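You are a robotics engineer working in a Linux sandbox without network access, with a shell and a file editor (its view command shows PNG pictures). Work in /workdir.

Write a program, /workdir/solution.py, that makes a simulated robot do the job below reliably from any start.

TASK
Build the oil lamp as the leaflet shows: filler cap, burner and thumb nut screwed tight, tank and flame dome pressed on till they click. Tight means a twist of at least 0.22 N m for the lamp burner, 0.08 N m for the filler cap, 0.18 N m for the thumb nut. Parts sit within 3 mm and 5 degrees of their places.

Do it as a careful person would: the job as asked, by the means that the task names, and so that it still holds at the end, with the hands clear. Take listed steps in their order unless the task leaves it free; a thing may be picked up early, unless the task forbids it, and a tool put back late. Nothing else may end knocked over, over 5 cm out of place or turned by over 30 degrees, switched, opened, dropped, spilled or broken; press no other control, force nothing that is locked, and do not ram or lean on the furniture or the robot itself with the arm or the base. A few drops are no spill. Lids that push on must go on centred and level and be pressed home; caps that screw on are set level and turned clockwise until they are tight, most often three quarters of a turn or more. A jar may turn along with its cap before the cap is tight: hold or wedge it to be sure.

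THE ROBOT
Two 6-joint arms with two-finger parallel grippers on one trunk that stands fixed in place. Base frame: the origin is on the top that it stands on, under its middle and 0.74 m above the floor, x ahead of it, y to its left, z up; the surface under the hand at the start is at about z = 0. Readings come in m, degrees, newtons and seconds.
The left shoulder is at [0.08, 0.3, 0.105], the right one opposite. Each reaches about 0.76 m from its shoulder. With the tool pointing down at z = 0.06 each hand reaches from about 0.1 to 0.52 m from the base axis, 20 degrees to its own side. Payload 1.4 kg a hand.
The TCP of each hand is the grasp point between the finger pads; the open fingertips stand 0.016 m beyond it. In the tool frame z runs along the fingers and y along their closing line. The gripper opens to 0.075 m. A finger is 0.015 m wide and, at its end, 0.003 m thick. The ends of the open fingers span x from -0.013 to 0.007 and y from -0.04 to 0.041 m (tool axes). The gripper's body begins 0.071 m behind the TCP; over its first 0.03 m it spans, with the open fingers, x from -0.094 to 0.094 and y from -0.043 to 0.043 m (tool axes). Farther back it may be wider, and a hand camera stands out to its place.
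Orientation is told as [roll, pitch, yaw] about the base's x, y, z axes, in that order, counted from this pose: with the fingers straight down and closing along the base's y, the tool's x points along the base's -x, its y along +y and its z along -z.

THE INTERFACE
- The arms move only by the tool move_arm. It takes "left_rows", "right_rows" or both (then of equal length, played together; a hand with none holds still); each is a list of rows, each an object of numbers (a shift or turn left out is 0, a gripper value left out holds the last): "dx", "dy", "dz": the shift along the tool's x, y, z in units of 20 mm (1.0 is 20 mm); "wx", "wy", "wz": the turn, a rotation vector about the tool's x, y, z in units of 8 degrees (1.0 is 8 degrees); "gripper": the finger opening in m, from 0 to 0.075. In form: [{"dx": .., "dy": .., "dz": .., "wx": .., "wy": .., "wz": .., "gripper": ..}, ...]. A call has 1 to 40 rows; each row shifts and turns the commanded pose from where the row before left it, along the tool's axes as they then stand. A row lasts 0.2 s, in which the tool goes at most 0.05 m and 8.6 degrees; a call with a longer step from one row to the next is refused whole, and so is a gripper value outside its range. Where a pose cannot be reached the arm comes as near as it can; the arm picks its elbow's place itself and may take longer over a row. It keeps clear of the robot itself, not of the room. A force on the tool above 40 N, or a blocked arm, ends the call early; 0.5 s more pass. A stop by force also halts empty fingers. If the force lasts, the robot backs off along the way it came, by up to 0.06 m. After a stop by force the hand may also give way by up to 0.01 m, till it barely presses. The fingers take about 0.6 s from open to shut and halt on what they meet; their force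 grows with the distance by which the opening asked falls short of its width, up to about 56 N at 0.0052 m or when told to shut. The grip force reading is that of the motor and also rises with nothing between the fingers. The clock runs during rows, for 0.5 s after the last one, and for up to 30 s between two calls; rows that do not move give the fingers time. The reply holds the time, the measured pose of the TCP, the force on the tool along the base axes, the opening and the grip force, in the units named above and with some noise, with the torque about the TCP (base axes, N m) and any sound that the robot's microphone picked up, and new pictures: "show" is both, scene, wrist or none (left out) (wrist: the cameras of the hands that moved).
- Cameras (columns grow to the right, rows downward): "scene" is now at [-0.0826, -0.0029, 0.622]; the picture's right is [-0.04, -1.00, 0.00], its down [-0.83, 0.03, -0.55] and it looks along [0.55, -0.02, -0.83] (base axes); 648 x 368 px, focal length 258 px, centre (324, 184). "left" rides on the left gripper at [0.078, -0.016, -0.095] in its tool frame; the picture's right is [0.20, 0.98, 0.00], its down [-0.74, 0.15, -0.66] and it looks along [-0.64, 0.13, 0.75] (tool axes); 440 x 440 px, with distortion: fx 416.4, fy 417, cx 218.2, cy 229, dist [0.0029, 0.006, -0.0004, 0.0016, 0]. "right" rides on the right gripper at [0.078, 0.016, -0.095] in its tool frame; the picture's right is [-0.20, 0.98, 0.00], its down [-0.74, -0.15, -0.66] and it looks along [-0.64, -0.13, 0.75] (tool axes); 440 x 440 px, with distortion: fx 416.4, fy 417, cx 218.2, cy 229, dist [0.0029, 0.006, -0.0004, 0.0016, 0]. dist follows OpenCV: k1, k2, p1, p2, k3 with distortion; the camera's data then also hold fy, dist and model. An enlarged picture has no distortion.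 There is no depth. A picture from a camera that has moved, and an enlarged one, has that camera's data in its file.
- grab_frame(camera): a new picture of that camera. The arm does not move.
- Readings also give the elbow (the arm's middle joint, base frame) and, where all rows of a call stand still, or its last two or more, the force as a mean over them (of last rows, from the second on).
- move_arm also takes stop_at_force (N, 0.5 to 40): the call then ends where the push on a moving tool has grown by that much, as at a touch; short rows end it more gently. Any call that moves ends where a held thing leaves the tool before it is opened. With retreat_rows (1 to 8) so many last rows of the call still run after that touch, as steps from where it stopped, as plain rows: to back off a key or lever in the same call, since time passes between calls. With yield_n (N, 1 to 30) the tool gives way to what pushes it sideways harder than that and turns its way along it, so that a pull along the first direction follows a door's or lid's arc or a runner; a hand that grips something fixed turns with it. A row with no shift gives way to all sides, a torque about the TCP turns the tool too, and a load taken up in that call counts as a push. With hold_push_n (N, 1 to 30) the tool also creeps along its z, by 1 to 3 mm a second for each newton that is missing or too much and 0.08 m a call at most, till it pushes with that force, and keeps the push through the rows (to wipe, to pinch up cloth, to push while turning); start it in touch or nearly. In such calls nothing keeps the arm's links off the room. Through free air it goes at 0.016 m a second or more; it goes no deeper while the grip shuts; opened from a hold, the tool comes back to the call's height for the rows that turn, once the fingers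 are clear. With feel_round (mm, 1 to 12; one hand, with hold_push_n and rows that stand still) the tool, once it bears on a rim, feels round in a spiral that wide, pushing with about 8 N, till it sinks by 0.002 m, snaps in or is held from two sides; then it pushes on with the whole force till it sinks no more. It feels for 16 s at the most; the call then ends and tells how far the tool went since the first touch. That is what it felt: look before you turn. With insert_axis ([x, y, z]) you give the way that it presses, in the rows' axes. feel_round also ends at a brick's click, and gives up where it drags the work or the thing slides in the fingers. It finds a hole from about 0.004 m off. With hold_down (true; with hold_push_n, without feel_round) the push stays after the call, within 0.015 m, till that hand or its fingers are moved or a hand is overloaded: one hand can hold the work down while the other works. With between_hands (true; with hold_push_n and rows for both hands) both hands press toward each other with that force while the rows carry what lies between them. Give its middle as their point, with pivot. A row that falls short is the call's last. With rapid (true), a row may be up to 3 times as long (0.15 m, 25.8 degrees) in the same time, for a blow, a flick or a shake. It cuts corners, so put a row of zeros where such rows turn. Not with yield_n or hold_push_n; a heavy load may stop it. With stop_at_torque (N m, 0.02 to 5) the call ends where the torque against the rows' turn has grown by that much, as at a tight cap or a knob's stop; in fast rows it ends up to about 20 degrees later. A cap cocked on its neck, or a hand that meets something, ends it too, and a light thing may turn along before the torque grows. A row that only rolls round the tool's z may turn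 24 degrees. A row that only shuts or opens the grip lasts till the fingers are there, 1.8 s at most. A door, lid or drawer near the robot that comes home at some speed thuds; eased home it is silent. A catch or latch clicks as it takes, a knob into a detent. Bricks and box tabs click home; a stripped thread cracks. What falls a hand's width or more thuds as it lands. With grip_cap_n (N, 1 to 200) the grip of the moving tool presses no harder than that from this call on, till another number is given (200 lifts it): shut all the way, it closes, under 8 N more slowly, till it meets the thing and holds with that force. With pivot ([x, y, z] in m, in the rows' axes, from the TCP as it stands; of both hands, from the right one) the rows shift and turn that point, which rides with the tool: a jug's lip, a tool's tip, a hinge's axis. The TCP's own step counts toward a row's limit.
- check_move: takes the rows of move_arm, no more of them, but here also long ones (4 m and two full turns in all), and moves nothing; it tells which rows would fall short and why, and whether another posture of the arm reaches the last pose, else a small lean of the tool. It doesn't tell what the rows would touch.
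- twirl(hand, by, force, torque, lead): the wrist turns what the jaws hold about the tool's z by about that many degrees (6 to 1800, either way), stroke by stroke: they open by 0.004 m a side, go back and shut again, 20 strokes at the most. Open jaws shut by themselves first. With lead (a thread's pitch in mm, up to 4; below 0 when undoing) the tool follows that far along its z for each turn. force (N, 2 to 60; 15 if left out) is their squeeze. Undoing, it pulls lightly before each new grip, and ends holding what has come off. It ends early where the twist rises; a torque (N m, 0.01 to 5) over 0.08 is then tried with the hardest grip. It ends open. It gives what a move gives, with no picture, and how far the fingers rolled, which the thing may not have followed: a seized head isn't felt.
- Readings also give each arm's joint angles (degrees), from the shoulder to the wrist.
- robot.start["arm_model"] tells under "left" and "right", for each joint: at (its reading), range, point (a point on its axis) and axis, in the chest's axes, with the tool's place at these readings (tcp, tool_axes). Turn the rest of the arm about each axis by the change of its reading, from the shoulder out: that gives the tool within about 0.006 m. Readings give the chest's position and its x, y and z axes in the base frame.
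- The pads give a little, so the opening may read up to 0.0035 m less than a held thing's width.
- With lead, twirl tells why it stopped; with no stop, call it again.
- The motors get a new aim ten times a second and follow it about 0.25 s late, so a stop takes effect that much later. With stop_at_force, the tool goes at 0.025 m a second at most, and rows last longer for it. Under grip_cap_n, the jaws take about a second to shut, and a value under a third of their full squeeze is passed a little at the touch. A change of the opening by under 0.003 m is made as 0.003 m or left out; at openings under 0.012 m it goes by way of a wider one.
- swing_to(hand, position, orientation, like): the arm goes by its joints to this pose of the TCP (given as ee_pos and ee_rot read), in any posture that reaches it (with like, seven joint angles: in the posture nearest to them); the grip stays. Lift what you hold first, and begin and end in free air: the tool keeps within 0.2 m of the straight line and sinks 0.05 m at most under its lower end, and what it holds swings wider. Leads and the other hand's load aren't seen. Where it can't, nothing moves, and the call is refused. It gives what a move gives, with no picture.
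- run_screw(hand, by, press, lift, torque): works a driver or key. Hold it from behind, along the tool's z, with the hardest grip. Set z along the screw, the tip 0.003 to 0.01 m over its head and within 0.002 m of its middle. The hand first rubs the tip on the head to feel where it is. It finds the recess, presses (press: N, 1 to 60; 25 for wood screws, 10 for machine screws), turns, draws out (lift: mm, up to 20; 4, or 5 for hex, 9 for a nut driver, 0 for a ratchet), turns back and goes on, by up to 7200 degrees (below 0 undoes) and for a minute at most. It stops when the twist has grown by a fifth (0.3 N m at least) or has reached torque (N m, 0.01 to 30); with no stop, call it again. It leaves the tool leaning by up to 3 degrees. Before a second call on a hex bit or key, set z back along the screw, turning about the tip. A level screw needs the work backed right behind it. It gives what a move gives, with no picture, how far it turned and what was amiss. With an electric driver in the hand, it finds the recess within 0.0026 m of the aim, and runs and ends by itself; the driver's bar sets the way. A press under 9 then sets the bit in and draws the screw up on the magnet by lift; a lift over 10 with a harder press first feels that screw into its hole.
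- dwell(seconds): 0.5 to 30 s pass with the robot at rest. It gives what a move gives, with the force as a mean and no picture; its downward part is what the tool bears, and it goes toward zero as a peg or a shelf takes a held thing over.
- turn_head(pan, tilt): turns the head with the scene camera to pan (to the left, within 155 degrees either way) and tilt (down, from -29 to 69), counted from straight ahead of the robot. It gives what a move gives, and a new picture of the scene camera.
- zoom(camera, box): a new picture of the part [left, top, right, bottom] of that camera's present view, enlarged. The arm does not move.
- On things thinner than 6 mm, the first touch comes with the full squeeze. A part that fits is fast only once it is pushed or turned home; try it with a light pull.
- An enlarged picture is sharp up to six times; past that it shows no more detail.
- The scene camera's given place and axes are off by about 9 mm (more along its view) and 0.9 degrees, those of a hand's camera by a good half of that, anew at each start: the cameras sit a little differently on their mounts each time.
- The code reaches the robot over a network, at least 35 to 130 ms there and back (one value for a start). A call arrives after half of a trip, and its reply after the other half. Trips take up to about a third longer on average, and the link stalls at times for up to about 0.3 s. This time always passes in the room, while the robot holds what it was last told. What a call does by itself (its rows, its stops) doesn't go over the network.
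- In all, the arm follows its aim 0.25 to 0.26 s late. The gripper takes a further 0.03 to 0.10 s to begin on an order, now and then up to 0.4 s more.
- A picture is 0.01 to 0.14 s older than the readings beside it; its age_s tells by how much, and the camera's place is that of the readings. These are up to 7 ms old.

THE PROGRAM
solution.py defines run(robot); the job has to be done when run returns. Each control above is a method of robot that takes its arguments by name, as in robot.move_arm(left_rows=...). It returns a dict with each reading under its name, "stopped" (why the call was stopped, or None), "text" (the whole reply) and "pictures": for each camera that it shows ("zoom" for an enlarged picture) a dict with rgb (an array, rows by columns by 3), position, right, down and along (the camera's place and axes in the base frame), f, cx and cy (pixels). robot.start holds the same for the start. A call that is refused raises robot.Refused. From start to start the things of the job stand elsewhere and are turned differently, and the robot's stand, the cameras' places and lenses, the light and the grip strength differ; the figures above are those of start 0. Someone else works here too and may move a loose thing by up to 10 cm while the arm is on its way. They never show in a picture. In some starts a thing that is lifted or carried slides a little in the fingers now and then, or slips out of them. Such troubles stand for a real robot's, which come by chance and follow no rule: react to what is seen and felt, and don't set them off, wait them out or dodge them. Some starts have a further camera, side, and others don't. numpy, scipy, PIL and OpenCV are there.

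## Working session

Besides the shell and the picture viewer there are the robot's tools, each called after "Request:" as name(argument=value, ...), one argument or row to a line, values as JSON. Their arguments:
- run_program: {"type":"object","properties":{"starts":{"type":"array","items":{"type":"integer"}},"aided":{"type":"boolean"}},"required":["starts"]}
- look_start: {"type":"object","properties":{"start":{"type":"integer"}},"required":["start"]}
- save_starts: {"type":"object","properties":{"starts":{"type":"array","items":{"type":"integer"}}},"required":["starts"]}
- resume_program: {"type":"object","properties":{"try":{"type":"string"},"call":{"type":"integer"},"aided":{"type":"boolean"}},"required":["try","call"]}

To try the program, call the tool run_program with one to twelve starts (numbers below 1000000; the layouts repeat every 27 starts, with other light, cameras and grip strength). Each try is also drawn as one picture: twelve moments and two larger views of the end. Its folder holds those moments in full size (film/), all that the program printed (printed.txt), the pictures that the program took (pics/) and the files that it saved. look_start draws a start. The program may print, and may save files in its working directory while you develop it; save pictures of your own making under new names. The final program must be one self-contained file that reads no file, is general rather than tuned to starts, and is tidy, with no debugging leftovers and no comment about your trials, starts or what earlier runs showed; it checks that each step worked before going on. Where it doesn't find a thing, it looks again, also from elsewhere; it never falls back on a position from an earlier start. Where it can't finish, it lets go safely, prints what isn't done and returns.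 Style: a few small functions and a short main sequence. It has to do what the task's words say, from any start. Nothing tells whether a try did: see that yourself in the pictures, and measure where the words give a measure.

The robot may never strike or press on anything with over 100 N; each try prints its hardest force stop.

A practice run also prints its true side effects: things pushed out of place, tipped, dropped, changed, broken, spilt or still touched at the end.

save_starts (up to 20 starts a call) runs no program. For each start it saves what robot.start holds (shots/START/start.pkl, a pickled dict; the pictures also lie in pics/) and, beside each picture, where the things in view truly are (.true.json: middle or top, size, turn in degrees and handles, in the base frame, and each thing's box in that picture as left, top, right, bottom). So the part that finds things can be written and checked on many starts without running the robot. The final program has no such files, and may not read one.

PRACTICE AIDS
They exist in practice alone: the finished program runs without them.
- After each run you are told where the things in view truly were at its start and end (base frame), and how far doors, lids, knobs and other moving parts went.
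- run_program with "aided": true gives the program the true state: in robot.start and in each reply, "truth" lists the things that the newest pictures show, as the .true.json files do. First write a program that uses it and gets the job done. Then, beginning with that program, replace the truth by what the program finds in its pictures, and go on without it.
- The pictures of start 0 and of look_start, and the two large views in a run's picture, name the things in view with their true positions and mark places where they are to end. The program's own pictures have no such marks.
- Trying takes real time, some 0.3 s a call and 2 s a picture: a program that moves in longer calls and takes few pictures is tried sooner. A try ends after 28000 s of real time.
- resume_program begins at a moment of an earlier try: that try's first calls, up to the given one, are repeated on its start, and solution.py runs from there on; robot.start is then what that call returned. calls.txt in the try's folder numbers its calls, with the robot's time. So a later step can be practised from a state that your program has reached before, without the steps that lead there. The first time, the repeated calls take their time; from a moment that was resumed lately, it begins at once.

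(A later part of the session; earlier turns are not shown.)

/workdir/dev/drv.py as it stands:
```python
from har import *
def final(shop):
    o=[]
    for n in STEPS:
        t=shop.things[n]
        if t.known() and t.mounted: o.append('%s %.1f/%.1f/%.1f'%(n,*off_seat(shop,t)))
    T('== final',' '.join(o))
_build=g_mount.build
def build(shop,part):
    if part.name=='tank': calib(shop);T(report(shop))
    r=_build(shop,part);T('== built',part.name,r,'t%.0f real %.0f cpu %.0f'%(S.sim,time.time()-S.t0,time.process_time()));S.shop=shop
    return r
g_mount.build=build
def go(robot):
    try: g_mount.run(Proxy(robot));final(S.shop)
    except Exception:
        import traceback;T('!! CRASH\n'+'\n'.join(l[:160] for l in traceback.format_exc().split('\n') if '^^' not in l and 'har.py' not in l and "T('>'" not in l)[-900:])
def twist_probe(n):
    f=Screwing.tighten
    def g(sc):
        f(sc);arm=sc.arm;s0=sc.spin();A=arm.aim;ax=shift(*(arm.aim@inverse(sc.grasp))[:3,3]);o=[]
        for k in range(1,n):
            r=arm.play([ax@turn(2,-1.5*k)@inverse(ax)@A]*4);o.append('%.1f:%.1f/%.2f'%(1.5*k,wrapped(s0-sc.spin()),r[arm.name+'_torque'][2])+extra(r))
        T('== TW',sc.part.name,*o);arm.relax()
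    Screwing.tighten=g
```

```bash
cd /workdir; wc -l src/*.py dev/*.py; cat dev/driver.py; cat dev/har.py
```

```text
   280 src/a_geometry.py
   160 src/b_things.py
   416 src/c_vision.py
   253 src/d_arm.py
   292 src/e_shop.py
   324 src/f_job.py
   374 src/g_mount.py
     3 dev/build.py
    23 dev/cal1.py
    52 dev/cal2.py
    35 dev/cal3.py
    13 dev/cal4.py
    27 dev/cal5.py
    12 dev/d1.py
    30 dev/d2.py
    18 dev/d3.py
    36 dev/d4.py
    59 dev/dims.py
     4 dev/driver.py
    25 dev/drv.py
    24 dev/e1.py
    13 dev/e2.py
    25 dev/f3.py
    31 dev/fake.py
    19 dev/fake2.py
   154 dev/har.py
    20 dev/i1.py
    13 dev/i2.py
    14 dev/i3.py
    13 dev/i4.py
    20 dev/k0.py
    78 dev/kin.py
    14 dev/kp1.py
    10 dev/kp2.py
    17 dev/kp3.py
     4 dev/l1.py
   118 dev/lib0.py
    12 dev/lint.py
    25 dev/r1.py
    24 dev/s1.py
    25 dev/s2.py
     8 dev/s3.py
    16 dev/s4.py
    20 dev/s4b.py
    20 dev/s5.py
    16 dev/self1.py
    10 dev/sub.py
    14 dev/t1.py
    16 dev/tile.py
  3229 total
import sys; sys.path.insert(0,'/workdir/dev')
from drv import *
def run(robot):
    go(robot)
"""dev harness: tracing, checkpoints"""
import sys,time,pickle,os,glob,re
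sys.path[:0]=['/workdir/src','/workdir/dev']
import importlib
import f_job,e_shop,d_arm,c_vision
from f_job import *
try:
    import g_mount
    from g_mount import *
except ImportError: pass
from PIL import Image
np.set_printoptions(precision=1,suppress=True,linewidth=200)
TN={'leaflet':'leaflet','stand':'lamp stand','tank':'oil tank','rack':'lamp wick','reflector':'tin reflector','cap':'filler cap','washer':'cork washer','burner':'lamp burner','wick':'lamp wick','collar':'chimney collar','dome':'flame dome','nut':'thumb nut','chimney':'glass chimney'}
class S: n=0;f=None;shop=None;truth={};t0=time.time();pics=0;last=None;sim=0;save=True;raw=False
def T(*a):
    if S.f is None: S.f=open('trace.txt','a',buffering=1)
    print(*a,file=S.f)
def extra(r):
    return re.sub(r'stops so far[^|]*|; the commanded pose (is )?now[^|]*| \((left|right) hand\)|the force on the tool changed by as much as was asked','',' | '.join(l for l in r['text'].split('\n') if l.strip() and not l.startswith(('left_','right_','chest','head pan','truth','time:')) and 'joints allow' not in l and 'pics/' not in l))[:400]
class Proxy:
    def __init__(s,robot): s.r=robot;s.start=robot.start;s.Refused=robot.Refused
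    def __getattr__(s,name):
        if name.startswith('__') or name=='r': raise AttributeError(name)
        def f(**kw):
            r=getattr(s.r,name)(**kw);S.n+=1;S.last=r
            for t in r.get('truth',[]) or []: S.truth[t['name']]=t
            if name=='zoom': return r
            h='left' if 'left_rows' in kw or kw.get('hand')=='left' else 'right';rows=kw.get(h+'_rows',[]);S.sim=r.get('time',0)
            o={k:(np.round(v,3).tolist() if not isinstance(v,(bool,str)) else v) for k,v in kw.items() if not k.endswith('rows')}
            T('#%d t%.0f %s %s n%d'%(S.n,S.sim,name.replace('move_arm',''),h[0].upper(),len(rows)),o or '','p',np.array(r[h+'_ee_pos'])*1e3,'F',np.array(r.get(h+'_mean force',r[h+'_wrist_force'])),'M',np.round(r[h+'_torque'],2).tolist(),'g%.1f/%.0f'%(r[h+'_finger_gap']*1e3,r[h+'_grasp_force']),extra(r))
            return r
        return f
def draw(w,pic,things,rgb,k=1):
    im=np.asarray(rgb).astype(np.uint8).copy()
    for t,ok in things:
        if not t.known(): continue
        P,n=w.edge_points(pic,t,160);uv=pic.pixels(carry(w.seen_from(pic.camera,t),P))
        for u in np.round(uv).astype(int): im[u[1]-1:u[1]+1,u[0]-1:u[0]+1]=(0,255,255) if ok else (255,0,0)
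    return im
_zoom=Shop.zoom
def zoom(s,*a):
    d=_zoom(s,*a);S.data=d;return d
Shop.zoom=zoom
_fit=Shop.fit;FITS=[]
def fit(s,pic,th,*a):
    S.pic=pic;b=s.world.seen_from(pic.camera,th);q=_fit(s,pic,th,*a);a=s.world.seen_from(pic.camera,th)
    if q: FITS.append((th,'%s %.2f/%.1f'%(th.name.split()[-1],q,1e3*length(carry(a,th.mesh.centre)-carry(b,th.mesh.centre)))))
    return q
Shop.fit=fit
_look=Shop.look
def look(s,arm,point,radius,things=()):
    FITS.clear()
    if S.raw: pre=pickle.dumps(s.world)
    seen=_look(s,arm,point,radius,things);pic=S.pic;miss=[t for t in things if t not in seen]
    T('  #%d look %s:'%(S.n,arm.name[0].upper()),', '.join(f for _,f in FITS),'MISS '+' '.join(t.name for t in miss) if miss else '')
    if S.save: Image.fromarray(draw(s.world,pic,[(t,1) for t in seen]+[(t,0) for t in miss],S.data['rgb'])).save('v%03d.jpg'%S.n,quality=88)
    if S.raw or (miss and things and things[-1] in miss): pickle.dump((pre if S.raw else pickle.dumps(s.world),arm.camera.name,S.data,[t.name for t in things]),open('raw%03d.pkl'%S.n,'wb'))
    return seen
Shop.look=look
_survey=Shop.survey;_over=Shop.overview
def overview(s,*a,**k):
    S.ov=_over(s,*a,**k);return S.ov
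Shop.overview=overview
def survey(s,*a,**k):
    try: return _survey(s,*a,**k)
    finally:
        S.pic=None
        if getattr(S,'ov',None) is not None:
            Image.fromarray(draw(s.world,S.ov,[(t,1) for t in s.things.values()],S.ov.rgb)).save('v%03d_survey.jpg'%S.n,quality=85);S.ov=None
        T('  survey',report(s))
Shop.survey=survey
_find=Shop.find
def find(s,pic,th,*a,**k):
    t=time.time();r=_find(s,pic,th,*a,**k);FINDS.append(th.name)
    S.pic=None
    if not r or S.n>23 or time.time()-t>6: T('  find',th.name,r,'%.1fs'%(time.time()-t))
    return r
Shop.find=find
def report(s,only=None):
    o=[]
    for n,t in s.things.items():
        if only and n not in only or t.mounted: continue
        if not t.known(): o.append(n+' ?');continue
        P=s.world.pose(t);c=carry(P,t.mesh.centre);tr=S.truth.get(TN[n])
        o.append('%s %s'%(n,np.round((c-(tr['centre'] if tr and n not in('rack','leaflet') else 0))*1e3).astype(int).tolist())+(' L%d'%lean(P) if lean(P)>3 else ''))
    return '; '.join(o).replace(', ',',')
def traced(mod,name,show=lambda *a,**k:''):
    f=getattr(mod,name)
    def g(*a,**k):
        T('>',name,*[x.name for x in a if hasattr(x,'name')],*[ch(x) for x in a if isinstance(x,Choice)],'(real %.0fs)'%(time.time()-S.t0));return f(*a,**k)
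    for m in (f_job,sys.modules.get('g_mount'),sys.modules[__name__]):
        if m and hasattr(m,name): setattr(m,name,g)
for n in('take','lay_down','let_go','slide_on','set_aside'): traced(f_job,n)
for n in('mount','recover'): traced(g_mount,n)
for n in('unload','make_room'): traced(f_job,n)
g_mount.print=lambda *a:(T('!!',*a))
_bear=Shop.take_bearings
def take_bearings(s,pic):
    x=s.world.x;data=S.data;ok=_bear(s,pic);w=s.world;sv=w.x,w.P;FITS.clear()
    seen=[(t,s.fit(pic,t)) for t in s.things.values() if t.known() and t.name!='leaflet'];w.x,w.P=sv
    T('  #%d bearings'%S.n,pic.camera.name,ok,', '.join(f for _,f in FITS))
    pic.camera.name=='scene' or Image.fromarray(draw(w,pic,seen,data['rgb'])).save('v%03d.jpg'%S.n,quality=88)
    if S.raw: pickle.dump((pickle.dumps(w),pic.camera.name,data,[]),open('raw%03d.pkl'%S.n,'wb'))
    return ok
Shop.take_bearings=take_bearings
_follow=Arm.follow
def follow(s,path,*a,**k):
    q0=s.hand.q;r=_follow(s,path,*a,**k)
    if S.joints: T('     dq',np.round(s.readings(path[-1])-q0,2).tolist(),'err',np.round(s.hand.q-s.readings(path[-1]),2).tolist(),s.way.astype(int).tolist())
    return r
Arm.follow=follow;S.joints=False
def rel(job):
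    X=inverse(seat_of(job.shop,job.part))@job.world.pose(job.part);sd=np.sqrt(np.diag(job.world.spread(job.host,job.part,(0,0,0))))
    tr=S.truth.get(TN[job.part.name]);th=S.truth.get(TN[job.host.name])
    return 'rel %s lean %.1f yaw %.1f sd %s'%(X[:3,3]*1e3,lean(X),heading(X[:,0]),(sd*1e3).round(2).tolist())
def traced_m(name):
    f=getattr(Mounting,name)
    def g(s,*a,**k):
        r=f(s,*a,**k);T('  <',name,*[round(x,1) for x in a if np.isscalar(x)],rel(s));return r
    setattr(Mounting,name,g)
for n in('watch','push','finish'): traced_m(n)
def traced_s(name):
    f=getattr(Screwing,name)
    def g(s,*a,**k):
        r=f(s,*a,**k);tr=S.truth.get(TN[s.part.name]);T('  <',name,a,r and (r[0],round(r[1])),'level %.2f'%s.level,'off %.1f %.1f %.1f'%off_seat(s.shop,s.part),'true z %.1f yaw %.0f'%(tr['centre'][2]*1e3,tr['yaw']) if tr else '');return r
    setattr(Screwing,name,g)
for n in('stroke','regrip'): traced_s(n)
def checkpoint(shop,tag,**kw):
    r=shop.robot;shop.robot=None
    pickle.dump((shop,S.n,S.truth,kw),open('cp_%s.pkl'%tag,'wb'));shop.robot=r;T('== checkpoint',tag,'call',S.n)
def restore(robot,run,tag):
    shop,S.n,S.truth,kw=pickle.load(open('/workdir/runs/%s/cp_%s.pkl'%(run,tag),'rb'));shop.robot=Proxy(robot)
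    for n,t in shop.things.items():
        new={x.name:x for x in make_things()}[n];t.mesh,t.blocks=new.mesh,new.blocks
    return shop
def calib(shop):
    for a in shop.arms:
        x=shop.world.x;sd=np.sqrt(np.diag(shop.world.P))
        T('  calib',a.name,np.degrees(x[a.hand.slot][:6]).round(2).tolist(),'sd',np.degrees(sd[a.hand.slot][:6]).round(2).tolist(),'cam',np.degrees(x[a.camera.slot][:3]).round(2).tolist(),(x[a.camera.slot][3:]*1e3).round(1).tolist())
def ch(c): return 'w%.0f f%d t%d a%d'%(c.grip.width,[i for i,f in enumerate(c.grip.frames) if f is c.frame or np.allclose(f,c.frame)][0],c.tilt,c.askew)
_rec=g_mount.recover
def recover(shop):
    r=shop.robot;shop.robot=None;pickle.dump((shop,dict(S.truth)),open('trouble%03d.pkl'%S.n,'wb'));shop.robot=r
    return _rec(shop)
g_mount.recover=recover
_review=Shop.review
def review(s,pic,*a,**k):
    data=S.data;w=pickle.dumps(s.world) if pic.camera.name!='scene' else None;n=len(FINDS);gone=_review(s,pic,*a,**k)
    if len(FINDS)>n and w:
        T('  #%d review'%S.n,'gone',[t.name for t in gone],report(s,FINDS[n:]))
        Image.fromarray(draw(s.world,pic,[(t,1) for t in s.in_view()],data['rgb'])).save('v%03d_review.jpg'%S.n,quality=88)
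        pickle.dump((w,pic.camera.name,data,dict(S.truth)),open('review%03d.pkl'%S.n,'wb'))
    return gone
Shop.review=review;FINDS=[]
```

```bash
cd /workdir; cat src/e_shop.py
```

```text
from d_arm import *


# ---------------------------------------------------------------- looking

UPRIGHT, LYING, INVERTED = (0, 0), (90, 0), (180, 0)
RESTS = {  # tilt and roll of the ways in which a part may lie, the usual one first
    **dict.fromkeys(("cap", "collar", "dome", "nut"), (UPRIGHT, LYING, INVERTED)),
    **dict.fromkeys(("leaflet", "stand", "rack", "tank", "washer"), (UPRIGHT,)),
    "burner": (UPRIGHT, LYING, (118, 0)), "wick": (LYING,), "chimney": (UPRIGHT, (80, 0), (99, 0), INVERTED),
    "reflector": ((52, 0), (90, 46.6), (90, -46.6), LYING, (-90, 0)),
}
ANGULAR = ("leaflet", "stand", "tank", "rack", "reflector")
HOLDERS = {"wick": corners([0], [0], [8]), "washer": corners(range(40, 101, 4), range(-20, 21, 4), (9, 18)),
           "reflector": corners([-80], [25], [69])}
SLIDES = [doubt(0.3, 0.3, 0.2, 0.2), np.r_[np.radians([2, 10, 2]), 0.005, 0.0005, 0.005]]
LEAST_FIT = {"glass": 0.25}
LEAST_MERIT = {"glass": 0.2, "mirror": 0.42}


def grid(step, xs=(-0.04, 0.74), ys=(-0.76, 0.76)):
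    return corners(np.arange(*xs, step), np.arange(*ys, step), [0])


def resting(thing, rest, yaw):
    """The thing's pose when it lies on the origin in that way."""
    T = turn(2, yaw) @ turn(0, -rest[0]) @ turn(2, rest[1])
    x, y, _ = carry(T, thing.mesh.centre) * (rest != UPRIGHT)
    return shift(-x, -y, -carry(T, thing.mesh.points)[:, 2].min()) @ T


def poses_of(thing, rest):
    yaws = range(0, 360, 10) if thing.name in ANGULAR else range(0, 360, 15) if rest[0] % 180 else [0]
    return [resting(thing, rest, yaw) for yaw in yaws]


def doubt_lying(thing, T):
    """How far off a guess of a thing that lies on something may be."""
    if thing.name in ("leaflet", "reflector", "washer") or lean(T) % 180 > 1 or T[2, 3] > 0.005:
        return doubt(2 if thing.name == "leaflet" else 7, 7, 8, 7 if thing.name == "washer" else 4)
    return doubt(0.1, 6 * (thing.name in ANGULAR), 8, 0.2)


class Shop:
    """The robot with its arms and cameras, and all that it has seen."""

    def __init__(self, robot):
        self.robot, self.world = robot, World()
        self.things = {thing.name: self.world.add(thing) for thing in make_things()}
        self.world.put(self.world.add(make_trunk()), np.eye(4), doubt())
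        self.head, self.top = self.world.add(Thing("scene")), self.world.add(Thing("table top"))
        self.arms = [Arm(self, name) for name in SIDE]
        self.arms[0].other, self.arms[1].other = self.arms[::-1]
        self.troubles, self.clicks, self.grasps = 0, 0, []

    def call(self, control, **arguments):
        reply = getattr(self.robot, control)(**arguments)
        for arm in self.arms:
            arm.read(reply)
        self.clicks += bool(re.search(r"heard:.*(snap|click)", reply["text"]))
        return reply

    def zoom(self, camera, low, high):
        box = [int(round(v)) for v in (*low, *high)]
        return self.robot.zoom(camera=camera.lens[0], box=box)["pictures"]["zoom"]

    def close_up(self, camera, point, radius):
        """An enlarged picture of what lies within the radius round a point."""
        _, f, centre, size = camera.lens
        at = carry(inverse(self.world.pose(camera)), point)
        half = size / size.min() * np.clip(f * radius / max(at[2], 0.02), size.min() / 10, size.min() / 2 - 1)
        middle = np.clip(at[:2] / max(at[2], 0.02) * f + centre, half, size - half)
        self.world.age(camera)
        return Picture(camera, self.zoom(camera, middle - half, middle + half))

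    def overview(self, pan=0, tilt=55):
        """The head's whole view, pieced together from enlarged pictures."""
        data = self.call("turn_head", pan=pan, tilt=tilt)["pictures"]["scene"]
        self.head.lens = _, f, centre, size = lens_of("scene", data)
        self.world.put(self.head, camera_pose(data), doubt(0.9, 0.9, 8, 8))
        f, centre, whole = 2.8 * f, 2.8 * centre, np.zeros((*(2.8 * size[::-1]).astype(int), 3), np.float32)
        for corner in itertools.product((0, 0.32, 0.64), repeat=2):
            (x0, y0), (x1, y1) = np.int32(size * corner), np.int32(size * np.add(corner, 0.36))
            tile = self.zoom(self.head, (x0, y0), (x1, y1))
            gain = np.mean(data["rgb"][y0:y1, x0:x1], axis=(0, 1)) / np.mean(tile["rgb"], axis=(0, 1))
            k = f / tile["f"]
            M = np.array([[k, 0, centre[0] - k * tile["cx"]], [0, k, centre[1] - k * tile["cy"]]])
            cv2.warpAffine(np.float32(tile["rgb"] * gain), M, whole.shape[1::-1], whole, borderMode=cv2.BORDER_TRANSPARENT)
        return Picture(self.head, {"rgb": whole, "f": f, "cx": centre[0], "cy": centre[1]})

    def fit(self, picture, thing, wanted=False):
        """Fits a thing; one in a hand may have slid, and a loose one that is wanted may have been nudged."""
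        doubts = [doubt()]
        if any(thing is arm.load for arm in self.arms):
            doubts = SLIDES
        elif wanted and thing.parent is None and thing.name != "rack":
            doubts += [0.6 * doubt_lying(thing, thing.local)]
        quality = self.world.refit(picture, thing, LEAST_FIT.get(thing.colour, 0.38), doubts)
        if quality and wanted and thing.name == "reflector":
            self.world.respin(picture, thing)
        return quality

    def in_view(self):
        """The things whose places are known well enough to be fitted."""
        return [thing for thing in self.things.values() if thing.known() and thing.name != "leaflet"]

    def look(self, arm, point, radius, things=()):
        """Fits these things and all others in a hand's view; tells which of them were seen."""
        picture = self.close_up(arm.camera, point, radius)
        order = [arm.fingers, *things, *(thing for thing in self.in_view() if thing not in things)]
        return [thing for thing in order if self.fit(picture, thing, thing in things)]

    # ------------------------------------------------------------ finding

    def floors(self, spots, thing):
        """The spots raised onto the stand, the tank or the rack where one of these lies under them."""
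        spots = spots.copy()
        for under in (self.things[name] for name in ("stand", "rack", "tank")):
            if under.known() and thing.name not in ANGULAR[:4]:
                T, half, _ = under.blocks[0]
                T = self.world.pose(under) @ T
                inside = np.all(np.abs(carry(inverse(T), spots)[:, :2]) < half[:2], axis=1)
                spots[inside, 2] = T[2, 3] + half[2]
        return spots

    def places(self, thing, spots):
        """Poses and spots where the thing may be, the likelier ones first, each with its weight."""
        rack = self.things["rack"]
        if rack.known() and thing.name in HOLDERS:
            holder = carry(self.world.pose(rack), HOLDERS[thing.name] * MM)
            yield poses_of(thing, UPRIGHT), holder, 1
            near = length(spots - holder[0]) < 0.25
            if thing.name == "reflector" and near.sum() < 0.5 * len(spots):
                yield from itertools.islice(self.places(thing, spots[near]), 1, None)
        for rest in RESTS[thing.name]:
            yield poses_of(thing, rest), spots, 1 if rest == RESTS[thing.name][0] else 0.85

    def find(self, picture, thing, around=None):
        """Searches the picture for a thing: all over the table till it is plainly found, or round a point in every pose."""
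        step, best, thing.local = 0.007 if thing.name in ANGULAR else 0.004, (0, None), None
        spots, least = self.floors(grid(step), thing), LEAST_MERIT.get(thing.colour, 0.3)
        if around is not None:
            spots = spots[length((spots - around)[:, :2]) < 0.16]
        others = Obstacles(self.world, [other for other in self.in_view() if other.parent is None and other.name != "rack"])
        for poses, spots, weight in self.places(thing, spots):
            found = self.world.search(picture, thing, poses, spots, step, doubt_lying, 16 if thing.colour == "mirror" else 8)
            found = [(weight * merit, T) for merit, T in found
                     if np.mean(others.gaps(carry(T, thing.mesh.samples(100)))[1:].min(0, initial=1) < -3 * MM) < 0.08]
            best = max([best, *found], key=lambda result: result[0])
            if best[0] > 1.3 * least and around is None:
                break
        if best[0] > least:
            self.world.put(thing, best[1], doubt_lying(thing, best[1]))
            self.world.fit(picture, thing, 0.2)
            self.world.explain(picture, thing)
        return thing.known()

    def missing(self):
        return [thing for thing in self.things.values() if thing.local is None]

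    def measure_top(self, picture):
        """Finds the table's edges, and keeps the arms from going past the far three."""
        T = self.world.pose(self.things["rack"])
        spots = carry(T, grid(0.01, (-1.2, 1.2), (-1.2, 0.6)))
        at = carry(inverse(self.world.pose(self.head)), spots)
        table = cv2.erode(picture.likeness("table"), np.ones((7, 7), np.uint8))
        on = carry(inverse(T), spots[(picture.read(table, picture.pixels(at)) > 0.5) & (at[:, 2] > 0.2)]) / MM
        (left, front, _), (right, back, _) = np.percentile(on, (0.1, 99.9), axis=0)
        self.top.blocks = [block(xs, ys, (-100, 1500)) for xs, ys in (
            ((left - 500, left - 100), (front + 300, back)), ((right + 10, right + 500), (front, back)),
            ((left, right), (back + 10, back + 500)))]
        self.top.edges = np.array([(left, front), (right, back)]) * MM
        self.world.put(self.top, np.eye(4), doubt(), self.things["rack"])

    def viewpoints(self, room, point, distances, hidden=(), worth=lambda way: 0):
        """Postures from which a hand's camera has a good view of the point, each with its merit and the arm."""
        arm, sight = room.arm, Obstacles(self.world, [thing for thing in self.world.placed() if thing not in hidden])
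        eye, ray = arm.camera.local[:3, 3], unit(arm.camera.local[:3, 2] + (0.12, 0, 0.1))
        outward = heading(point - base_of(arm.name))
        for yaw, tilt, distance in itertools.product(range(-105, 106, 15), range(-30, 51, 10), distances):
            T = turn(2, outward + yaw) @ turn(1, -tilt) @ DOWN
            way = T[:3, :3] @ ray
            T[:3, 3] = point - distance * way - T[:3, :3] @ eye
            ease = room.ease(T, scale=2)
            if ease > 5:
                line = point - np.arange(0.04, distance, 0.015)[:, None] * way
                clear = min(sight.gaps(line)[1:].min(), (cdist(line, room.others[:, :3]) - room.others[:, 3]).min())
                merit = ease + min(clear, 0.025) / 0.002 + worth(way) + RANDOM.normal(0, 0.3 + min(self.troubles, 2))
                yield merit, arm, joints_for(arm.name, T)

    def turn_to(self, viewpoints, alone=True):
        """Takes an arm to the best viewpoint to which there is a way, and tells which arm."""
        for _, arm, q in sorted(viewpoints, key=lambda viewpoint: -viewpoint[0])[:20:4]:
            self.park(*[arm.other] * alone)
            way = Router(Room(arm), arm.joints(), q, 0.035).way()
            if way:
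                arm.go_along(way)
                return arm

    def park(self, *arms):
        for arm in arms:
            if length((arm.joints() - PARKED) * LEVERS) > 0.05:
                arm.travel(PARKED)

    def review(self, picture, around=None, doubtful=()):
        """Confirms the loose things that a picture should show and searches it for the others; gives those that are gone."""
        lost = {}
        for thing in self.in_view():
            if thing.known() and thing.parent is None and thing.name != "rack" and self.shows(picture, thing):
                if thing in doubtful or not self.fit(picture, thing, True):
                    lost[thing], thing.local = self.world.pose(thing), None
        self.explain(picture)
        for thing in self.missing():
            self.find(picture, thing, lost[thing][:3, 3] if thing in lost and around is not None else around)
        return {thing: T for thing, T in lost.items() if not thing.known()}

    def survey(self):
        """Clears the head's view of the table and reviews that."""
        self.park(*self.arms)
        picture = self.overview()
        self.take_bearings(picture)
        self.review(picture)
        if not self.top.known() and self.things["rack"].known():
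            self.measure_top(picture)

    def peer(self, arm, point, doubtful=()):
        """Reviews a hand's whole view, and the head's if something is gone; tells whether it gave bearings."""
        picture = self.close_up(arm.camera, point, 1.0)
        agreed = self.take_bearings(picture)
        gone = self.review(picture, point, doubtful)
        for thing, T in gone.items():
            self.world.put(thing, T, doubt_lying(thing, T))
        if gone:
            self.survey()
        return agreed

    def inspect(self, thing):
        """Looks at a loose thing and its neighbours from the side; if in doubt it is found afresh."""
        T = self.world.pose(thing)
        middle, views = carry(T, thing.mesh.centre), []
        for arm in self.arms:
            def worth(way):
                _, behind, above = -way @ T[:3, :3]
                angle = min(behind + 0.3, 0) + 0.5 * above if thing.name == "reflector" else -abs(way[2] + 0.7)
                return 10 * angle - 15 * length(middle - base_of(arm.name))

            views += self.viewpoints(Room(arm, but=[arm.other]), middle, (0.24, 0.3, 0.36), [thing], worth)
        arm = self.turn_to(views)
        if arm:
            self.peer(arm, middle, [thing] * (self.troubles > 0 or lean(T) > 15))

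    def shows(self, picture, thing):
        """Whether much of the thing would show in the picture, and large enough."""
        near = picture.camera is self.head or length(self.world.seen_from(picture.camera, thing)[:3, 3]) < 0.45
        return near and self.world.showing(picture, thing)[1] > 0.5

    def take_bearings(self, picture):
        """Fits the things in a hand's view, starting from the one that most others agree with."""
        world, things = self.world, self.in_view()
        saved = world.x, world.P
        results = [(0.55, *saved)]
        for first in things:
            if self.fit(picture, first):
                results.append((sum(self.fit(picture, thing) for thing in things if thing is not first), world.x, world.P))
            world.x, world.P = saved
        agreement, world.x, world.P = max(results, key=lambda result: result[0])
        return agreement > 0.55

    def scan(self, arm, needed=0):
        """Looks over the table with a hand till nothing is missing and so many views have given bearings."""
        for x, y in ((0.32, 0.05), (0.36, 0.28), (0.2, 0.15), (0.45, 0.1), (0.45, 0.52), (0.2, 0.5), (0.3, -0.1), (0.58, 0.3)):
            point = np.array([x, -SIDE[arm.name] * y, 0])
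            views = self.viewpoints(Room(arm), point, (0.32, 0.38, 0.44), worth=lambda way: -8 * way[2])
            if (needed > 0 or self.missing()) and self.turn_to(views):
                needed -= self.peer(arm, point)
        self.park(arm)

    def explain(self, picture):
        for thing in self.world.placed():
            if thing.mesh:
                self.world.explain(picture, thing)

    def get_ready(self):
        """Measures each hand's camera against its fingers, clears the view and looks round."""
        for arm in self.arms:
            for gap in (0.02, OPEN):
                arm.grip(gap)
                self.look(arm, arm.pose()[:3, 3], 1.0)
            arm.rise()
        self.survey()
        for arm in self.arms:
            self.scan(arm, 3)
```

```bash
cd /workdir; cat src/g_mount.py
```

```text
from f_job import *


# ---------------------------------------------------------------- mounting

Step = collections.namedtuple("Step", "host seat clear entry catch play twist")
STEPS = {  # the seat on the host; heights over it where the part is clear, enters and is caught; side play (mm); N m
    "tank": Step("stand", (0, -32, 10), 30, 14, 9, 1.0, 0),
    "cap": Step("tank", (46, 0, 50), 25, 10, 6.5, 0.8, 0.08),
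    "washer": Step("tank", (-16, 0, 50), 30, 16, 1.5, 1.0, 0),
    "burner": Step("tank", (-16, 0, 53.5), 28, 12.5, 8, 0.8, 0.22),
    "wick": Step("burner", (0, 0, -49.7), 106, 94, 2, 1.0, 0),
    "collar": Step("burner", (0, 0, 18), 46, 6, 2, 0.45, 0),
    "dome": Step("burner", (0, 0, 24), 40, 10, 7, 0.6, 0),
    "reflector": Step("stand", (-16, 61, 151), 72, 60, 2.5, 0.6, 0),
    "nut": Step("stand", (-16, 61, 199), 26, 12, 9, 0.6, 0.18),
    "chimney": Step("collar", (0, 0, 4), 52, 16, 3, 1.0, 0),
}
CLICKING = ("tank", "dome")
PITCH = 2.0
SPINS = np.arange(0, 360, 5)


def host_of(shop, part):
    return shop.things[STEPS[part.name].host]


def seat_of(shop, part):
    return shop.world.pose(host_of(shop, part)) @ shift(*np.multiply(STEPS[part.name].seat, MM))


def off_seat(shop, part):
    """How far the part is beside and above its seat (mm), and how far it is turned out of it."""
    T = inverse(seat_of(shop, part)) @ shop.world.pose(part)
    return length(T[:2, 3]) / MM, T[2, 3] / MM, max(lean(T), abs(heading(T[:, 0])) * (part.name in ANGULAR))


def lamp_room(shop, arm, part):
    lamp = [thing for thing in shop.things.values() if thing.mounted or thing.name == "stand"]
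    return Room(arm, opening(GRIPS[part.name][0], 12), lamp, [arm.other, part], loaded=False)


def mountings(shop, room, part, held):
    """The merit of mounting a part that is held so, and the tool's best pose for it with the part in its seat."""
    step, seat = STEPS[part.name], seat_of(shop, part)
    tools = [seat @ turn(2, spin) @ inverse(held) for spin in ([0] if part.name in ANGULAR else SPINS)]
    eases = np.array([room.ease(tool, tool @ shift(z=-0.035), shift(z=step.clear * MM) @ tool) for tool in tools])
    if step.twist:
        eases += sum(np.cumprod([np.roll(eases > 2, way * k) for k in range(1, 13)], axis=0).sum(0) for way in (1, -1)) / 3
    eases += 0.3 * (np.maximum(np.roll(eases, 2), 0) + np.maximum(np.roll(eases, -2), 0))
    return eases.max(), tools[eases.argmax()]


def plan_mount(shop, part):
    """The best arm and grasp for taking the part and mounting it, if there is one."""
    rooms, merits, options = {arm: lamp_room(shop, arm, part) for arm in shop.arms}, {}, [(-np.inf, None, None)]
    for merit, arm, choice, held in takings(shop, part):
        key = arm, id(choice.frame) * (part.name in ANGULAR), choice.tilt, choice.askew
        if key not in merits:
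            merits[key] = mountings(shop, rooms[arm], part, held)[0]
        options.append((merit + merits[key], arm, choice))
    return max(options, key=lambda option: option[0])[1:]


class Mounting:
    """Brings the part in an arm's grip into its seat, watched by both hands."""

    def __init__(self, shop, arm):
        self.shop, self.world, self.arm, self.part = shop, shop.world, arm, arm.load
        self.step, self.host, self.watchers = STEPS[arm.load.name], host_of(shop, arm.load), [arm]
        self.merit, self.planned = mountings(shop, lamp_room(shop, arm, self.part), self.part, self.held())

    def held(self):
        return self.world.seen_from(self.arm.hand, self.part)

    def goal(self, height):
        """The tool's pose that has the part so many mm above its seat."""
        seat = seat_of(self.shop, self.part)
        seat = seat if self.part.name in ANGULAR else spun_like(seat, self.planned @ self.held())
        return seat @ shift(z=height * MM) @ inverse(self.held())

    def height(self):
        return off_seat(self.shop, self.part)[1]

    def mouth(self):
        return carry(seat_of(self.shop, self.part), (0, 0, self.step.entry * MM))

    def watch(self):
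        """Measures the part against its host from each watching hand."""
        self.world.loosen(self.host, doubt(0.05, 0.1, 0.2, 0.1))
        radius = min(0.03 + length(self.part.mesh.points[:, :2]).max(), 0.09)
        seen = [thing for arm in self.watchers for thing in self.shop.look(arm, self.mouth(), radius, [self.host, self.part])]
        check_grip(self.arm)
        if self.host not in seen and not any(thing.mounted for thing in seen):
            raise Trouble("the lamp is not where it was")
        if self.part not in seen:
            raise Trouble(f"the {self.part.name} has shifted in the grip")

    def call_watcher(self):
        """Brings the other hand's camera to look across the line of sight of this one's."""
        arm, room = self.arm, Room(self.arm.other)
        lower = arm_balls(arm.name, joints_for(arm.name, self.goal(0)), hand_balls(arm.name, OPEN))
        room.others = np.vstack([room.others, lower])
        own = unit((self.mouth() - self.world.pose(arm.camera)[:3, 3]) * (1, 1, 0))
        lamp = [thing for thing in self.shop.things.values() if thing.mounted or thing is self.part]
        views = self.shop.viewpoints(room, self.mouth(), (0.2, 0.25, 0.3), lamp,
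                                     lambda way: 8 * abs(np.cross(own, way)[2]) + 4 * way[2])
        if self.shop.turn_to(views, alone=False):
            self.watchers.append(arm.other)

    def line_up(self, height, play):
        self.arm.glide(self.goal(height), stop_at_force=12)
        for _ in range(3):
            self.watch()
            beside, _, askew = off_seat(self.shop, self.part)
            if beside < play and askew < 2:
                return
            self.arm.settle(self.goal(height), 0.8 * play * MM, self.held()[:3, 3], upward=0.3)

    def approach(self):
        arm = self.arm
        self.shop.park(arm.other)
        arm.travel(joints_for(arm.name, self.goal(self.step.clear + 10)))
        sight_load(self.shop, arm)
        self.call_watcher()
        self.watch()
        self.line_up(self.step.clear, 1.5)

    def push(self, depth, force):
        """Goes so many mm straight down, or till the push has grown by the force."""
        return self.arm.follow(self.arm.line(shift(z=-depth * MM) @ self.arm.pose(), 0.004), stop_at_force=force)

    def insert(self):
        """Lowers the part till it is in its seat, or on the thread or the catch."""
        for _ in range(4):
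            self.line_up(self.step.entry + 3, self.step.play)
            self.push(self.height() + 2, 8)
            if self.height() > self.step.catch:
                self.arm.feel_down(3, 10)
            if self.height() < self.step.catch:
                return
        raise Trouble(f"the {self.part.name} does not go in")

    def press(self, clicks):
        """Pushes ever harder till a click is heard."""
        for depth in (10, 15, 22):
            if self.shop.clicks == clicks:
                self.push(depth, 36)
                self.arm.relax()
        if self.shop.clicks == clicks:
            raise Trouble(f"the {self.part.name} does not click")

    def finish(self):
        """Lets go and checks the part's place."""
        self.arm.relax()
        let_go(self.shop, self.arm, self.host)
        middle = carry(self.world.pose(self.part), self.part.mesh.centre) if self.part.name != "wick" else self.mouth()
        seen = [thing for arm in self.watchers
                for thing in self.shop.look(arm, middle, self.part.mesh.radius + 0.03, [self.host, self.part])]
        if self.part not in seen or not in_place(self.shop, self.part):
            self.world.hand_over(self.part, None, doubt(3, 3, 2, 2))
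            raise Trouble(f"the {self.part.name} is not in its place")
        self.part.mounted = True


class Screwing:
    """Turns a part down its thread, stroke by stroke, about the axis of its seat."""

    def __init__(self, shop, arm):
        self.shop, self.world, self.arm, self.part = shop, shop.world, arm, arm.load
        self.grasp, self.level = shop.world.seen_from(self.part, arm.hand), off_seat(shop, self.part)[1]
        arm.load = None
        self.reckon()
        shop.park(arm.other)
        self.room = lamp_room(shop, arm, self.part)

    def reckon(self):
        seat = np.add(STEPS[self.part.name].seat, self.level * UP) * MM
        self.world.put(self.part, shift(*seat), doubt(1.5, 0, 0.4, 1.5), host_of(self.shop, self.part))

    def tool(self, spin, sunk=0.0):
        return seat_of(self.shop, self.part) @ shift(z=(self.level - sunk) * MM) @ turn(2, spin) @ self.grasp

    def spin(self):
        return heading((inverse(seat_of(self.shop, self.part)) @ self.arm.pose() @ inverse(self.grasp))[:, 0])

    def free(self, way):
        """How far the tool can turn on that way."""
        spin = self.spin()
        return max(itertools.takewhile(lambda a: self.room.ease(self.tool(spin + way * a)) > 3, range(5, 161, 5)), default=0)

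    def stroke(self, step, torque):
        """Turns clockwise till the twist rises; gives whether it did, and how far the tool got."""
        spin = self.spin()
        path = [self.tool(spin - a, 0.5 + a * PITCH / 360) for a in np.arange(step, max(self.free(-1), 10) + 0.1, step)]
        reply = self.arm.follow([joints_for(self.arm.name, T) for T in path], stop_at_torque=torque)
        turned = wrapped(spin - self.spin())
        self.level -= turned * PITCH / 360
        self.arm.relax()
        return "torque" in (reply["stopped"] or ""), turned

    def regrip(self):
        """Opens, turns back, measures the part's height and grips it again."""
        arm, part = self.arm, self.part
        arm.grip(opening(arm.choice.grip, 12))
        self.grasp = grasp_pose(part, np.eye(4), arm.choice)
        spin, back = self.spin(), self.free(1)
        arm.move([joints_for(arm.name, self.tool(spin + a)) for a in np.linspace(0, back, back // 7 + 2)])
        self.reckon()
        seen = self.shop.look(arm, self.world.pose(part)[:3, 3], 0.05, [host_of(self.shop, part), part])
        if part not in seen:
            raise Trouble(f"the {part.name} is off its thread")
        self.level = off_seat(self.shop, part)[1]
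        arm.settle(self.tool(spin + back), MM)
        arm.grip(0, arm.choice.grip.force)
        check_grip(arm)

    def tighten(self):
        """The part is tight when the twist stops two strokes running, with the part down."""
        twist, stops, levels = STEPS[self.part.name].twist, 0, [np.inf] * 8
        while self.level < levels[-8] - 0.3:
            if self.free(-1) < 30:
                self.regrip()
            levels.append(self.level)
            stopped, turned = self.stroke(2.0 if stops else 4.0 if self.level < 2 else 6.0, twist + 0.11)
            stops = (stops + 1 if turned < 12 else 1) if stopped else 0
            if stops >= 2 and self.level < 2:
                self.arm.load = self.part
                return
        raise Trouble(f"the {self.part.name} does not get tight")


def in_place(shop, part):
    beside, above, askew = off_seat(shop, part)
    return np.hypot(beside, above) < 2.7 and askew < 4.5


def entered(shop, part):
    """Whether the part is already on its way into its seat."""
    beside, above, askew = off_seat(shop, part)
    return beside < 2 and askew < 8 and above < STEPS[part.name].catch


def mount(shop, part):
    """One go at a part: it is mounted, or at least put where that is easier."""
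    arm = next((arm for arm in shop.arms if arm.load is part), None)
    if arm is None:
        arm, choice = plan_mount(shop, part)
        if arm is None:
            return set_aside(shop, part) if takings(shop, part) else make_room(shop, part)
        take(shop, part, arm, choice)
        if not entered(shop, part):
            lift(shop, arm)
    job, clicks = Mounting(shop, arm), shop.clicks
    if not entered(shop, part):
        if job.merit < 0:
            return unload(shop, arm)
        job.approach()
        job.insert()
    if part.name in CLICKING:
        job.press(clicks)
    if job.step.twist:
        job.watchers = [arm]
        Screwing(shop, arm).tighten()
    job.finish()


# ---------------------------------------------------------------- the whole job

def stand_placed(shop):
    """Whether the stand is where both arms can work on the lamp."""
    if not shop.things["stand"].known():
        return False
    T = shop.world.pose(shop.things["stand"])
    turned = wrapped(heading(T[:, 0]) - heading(T[:3, 3] - base_of("left")) + 62)
    return 0.17 < T[0, 3] < 0.33 and -0.14 < T[1, 3] < 0.1 and abs(turned) < 15


def place_stand(shop):
    path, blockers, swept = plan_slide(shop)
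    for part in blockers:
        return set_aside(shop, part, swept)
    while len(path) > 1:
        path = slide_on(shop, path)


def back_off(shop, arm):
    """Frees a hand after a trouble: with its load straight up, or else open and backward."""
    part = arm.load
    arm.relax()
    if part and part.name != "stand" and grips(arm) and not (host_of(shop, part).known() and entered(shop, part)):
        away = shift(z=0.06) @ arm.pose()
    else:
        if part:
            shop.world.hand_over(part, None, doubt(5, 5, 3, 3))
        arm.load, away = None, arm.pose() @ shift(z=-0.04)
        arm.grip(min(arm.gap + 0.015, OPEN))
    reachable = list(itertools.takewhile(lambda q: joint_room(arm.readings(q)) > 0, arm.line(away)))
    if reachable and arm.pose()[2, 3] < 0.3:
        arm.move(reachable, stop_at_force=15)


def recover(shop):
    """Clears the view and finds out afresh where everything is."""
    for arm in shop.arms:
        back_off(shop, arm)
    for thing in shop.things.values():
        if thing.known() and thing.parent in shop.things.values() and not thing.mounted:
            shop.world.hand_over(thing, None, doubt(2, 2, 1, 1))
    shop.survey()


def sight(shop, thing):
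    """Makes sure of a loose thing's place, looking from elsewhere if need be."""
    if thing.known():
        shop.inspect(thing)
    for arm in shop.arms:
        if not thing.known():
            shop.scan(arm)
    if not thing.known():
        raise Trouble(f"the {thing.name} is not to be seen")


def advance(shop, part):
    """Takes the next step toward having the part mounted."""
    stand = shop.things["stand"]
    for arm in shop.arms:
        if arm.load:
            sight_load(shop, arm)
            return mount(shop, part) if arm.load is part and stand_placed(shop) else unload(shop, arm)
    if not stand_placed(shop):
        sight(shop, stand)
        return place_stand(shop)
    sight(shop, part)
    return mount(shop, part) if stand_placed(shop) else None


def build(shop, part):
    """Keeps at a part till it is mounted; tells whether it is."""
    shop.troubles, shop.grasps, troubled = 0, [], False
    for _ in range(12):
        try:
            if troubled:
                recover(shop)
            advance(shop, part)
            troubled = False
        except (Trouble, shop.robot.Refused) as trouble:
            print(f"{part.name}: {trouble}")
            shop.troubles, troubled = shop.troubles + 1, True
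        if part.mounted:
            return True
    return False


def leave(shop):
    """Lays down whatever is held and takes the hands clear."""
    for arm in shop.arms:
        for step in (back_off, unload, lambda shop, arm: shop.park(arm)):
            try:
                if arm.load or step is not unload:
                    step(shop, arm)
            except (Trouble, shop.robot.Refused) as trouble:
                print(trouble)


def run(robot):
    shop = Shop(robot)
    shop.get_ready()
    for name in STEPS:
        if not build(shop, shop.things[name]):
            break
    leave(shop)
    undone = [name for name in STEPS if not shop.things[name].mounted]
    print("not done: " + ", ".join(undone) if undone else "the lamp is built")
```

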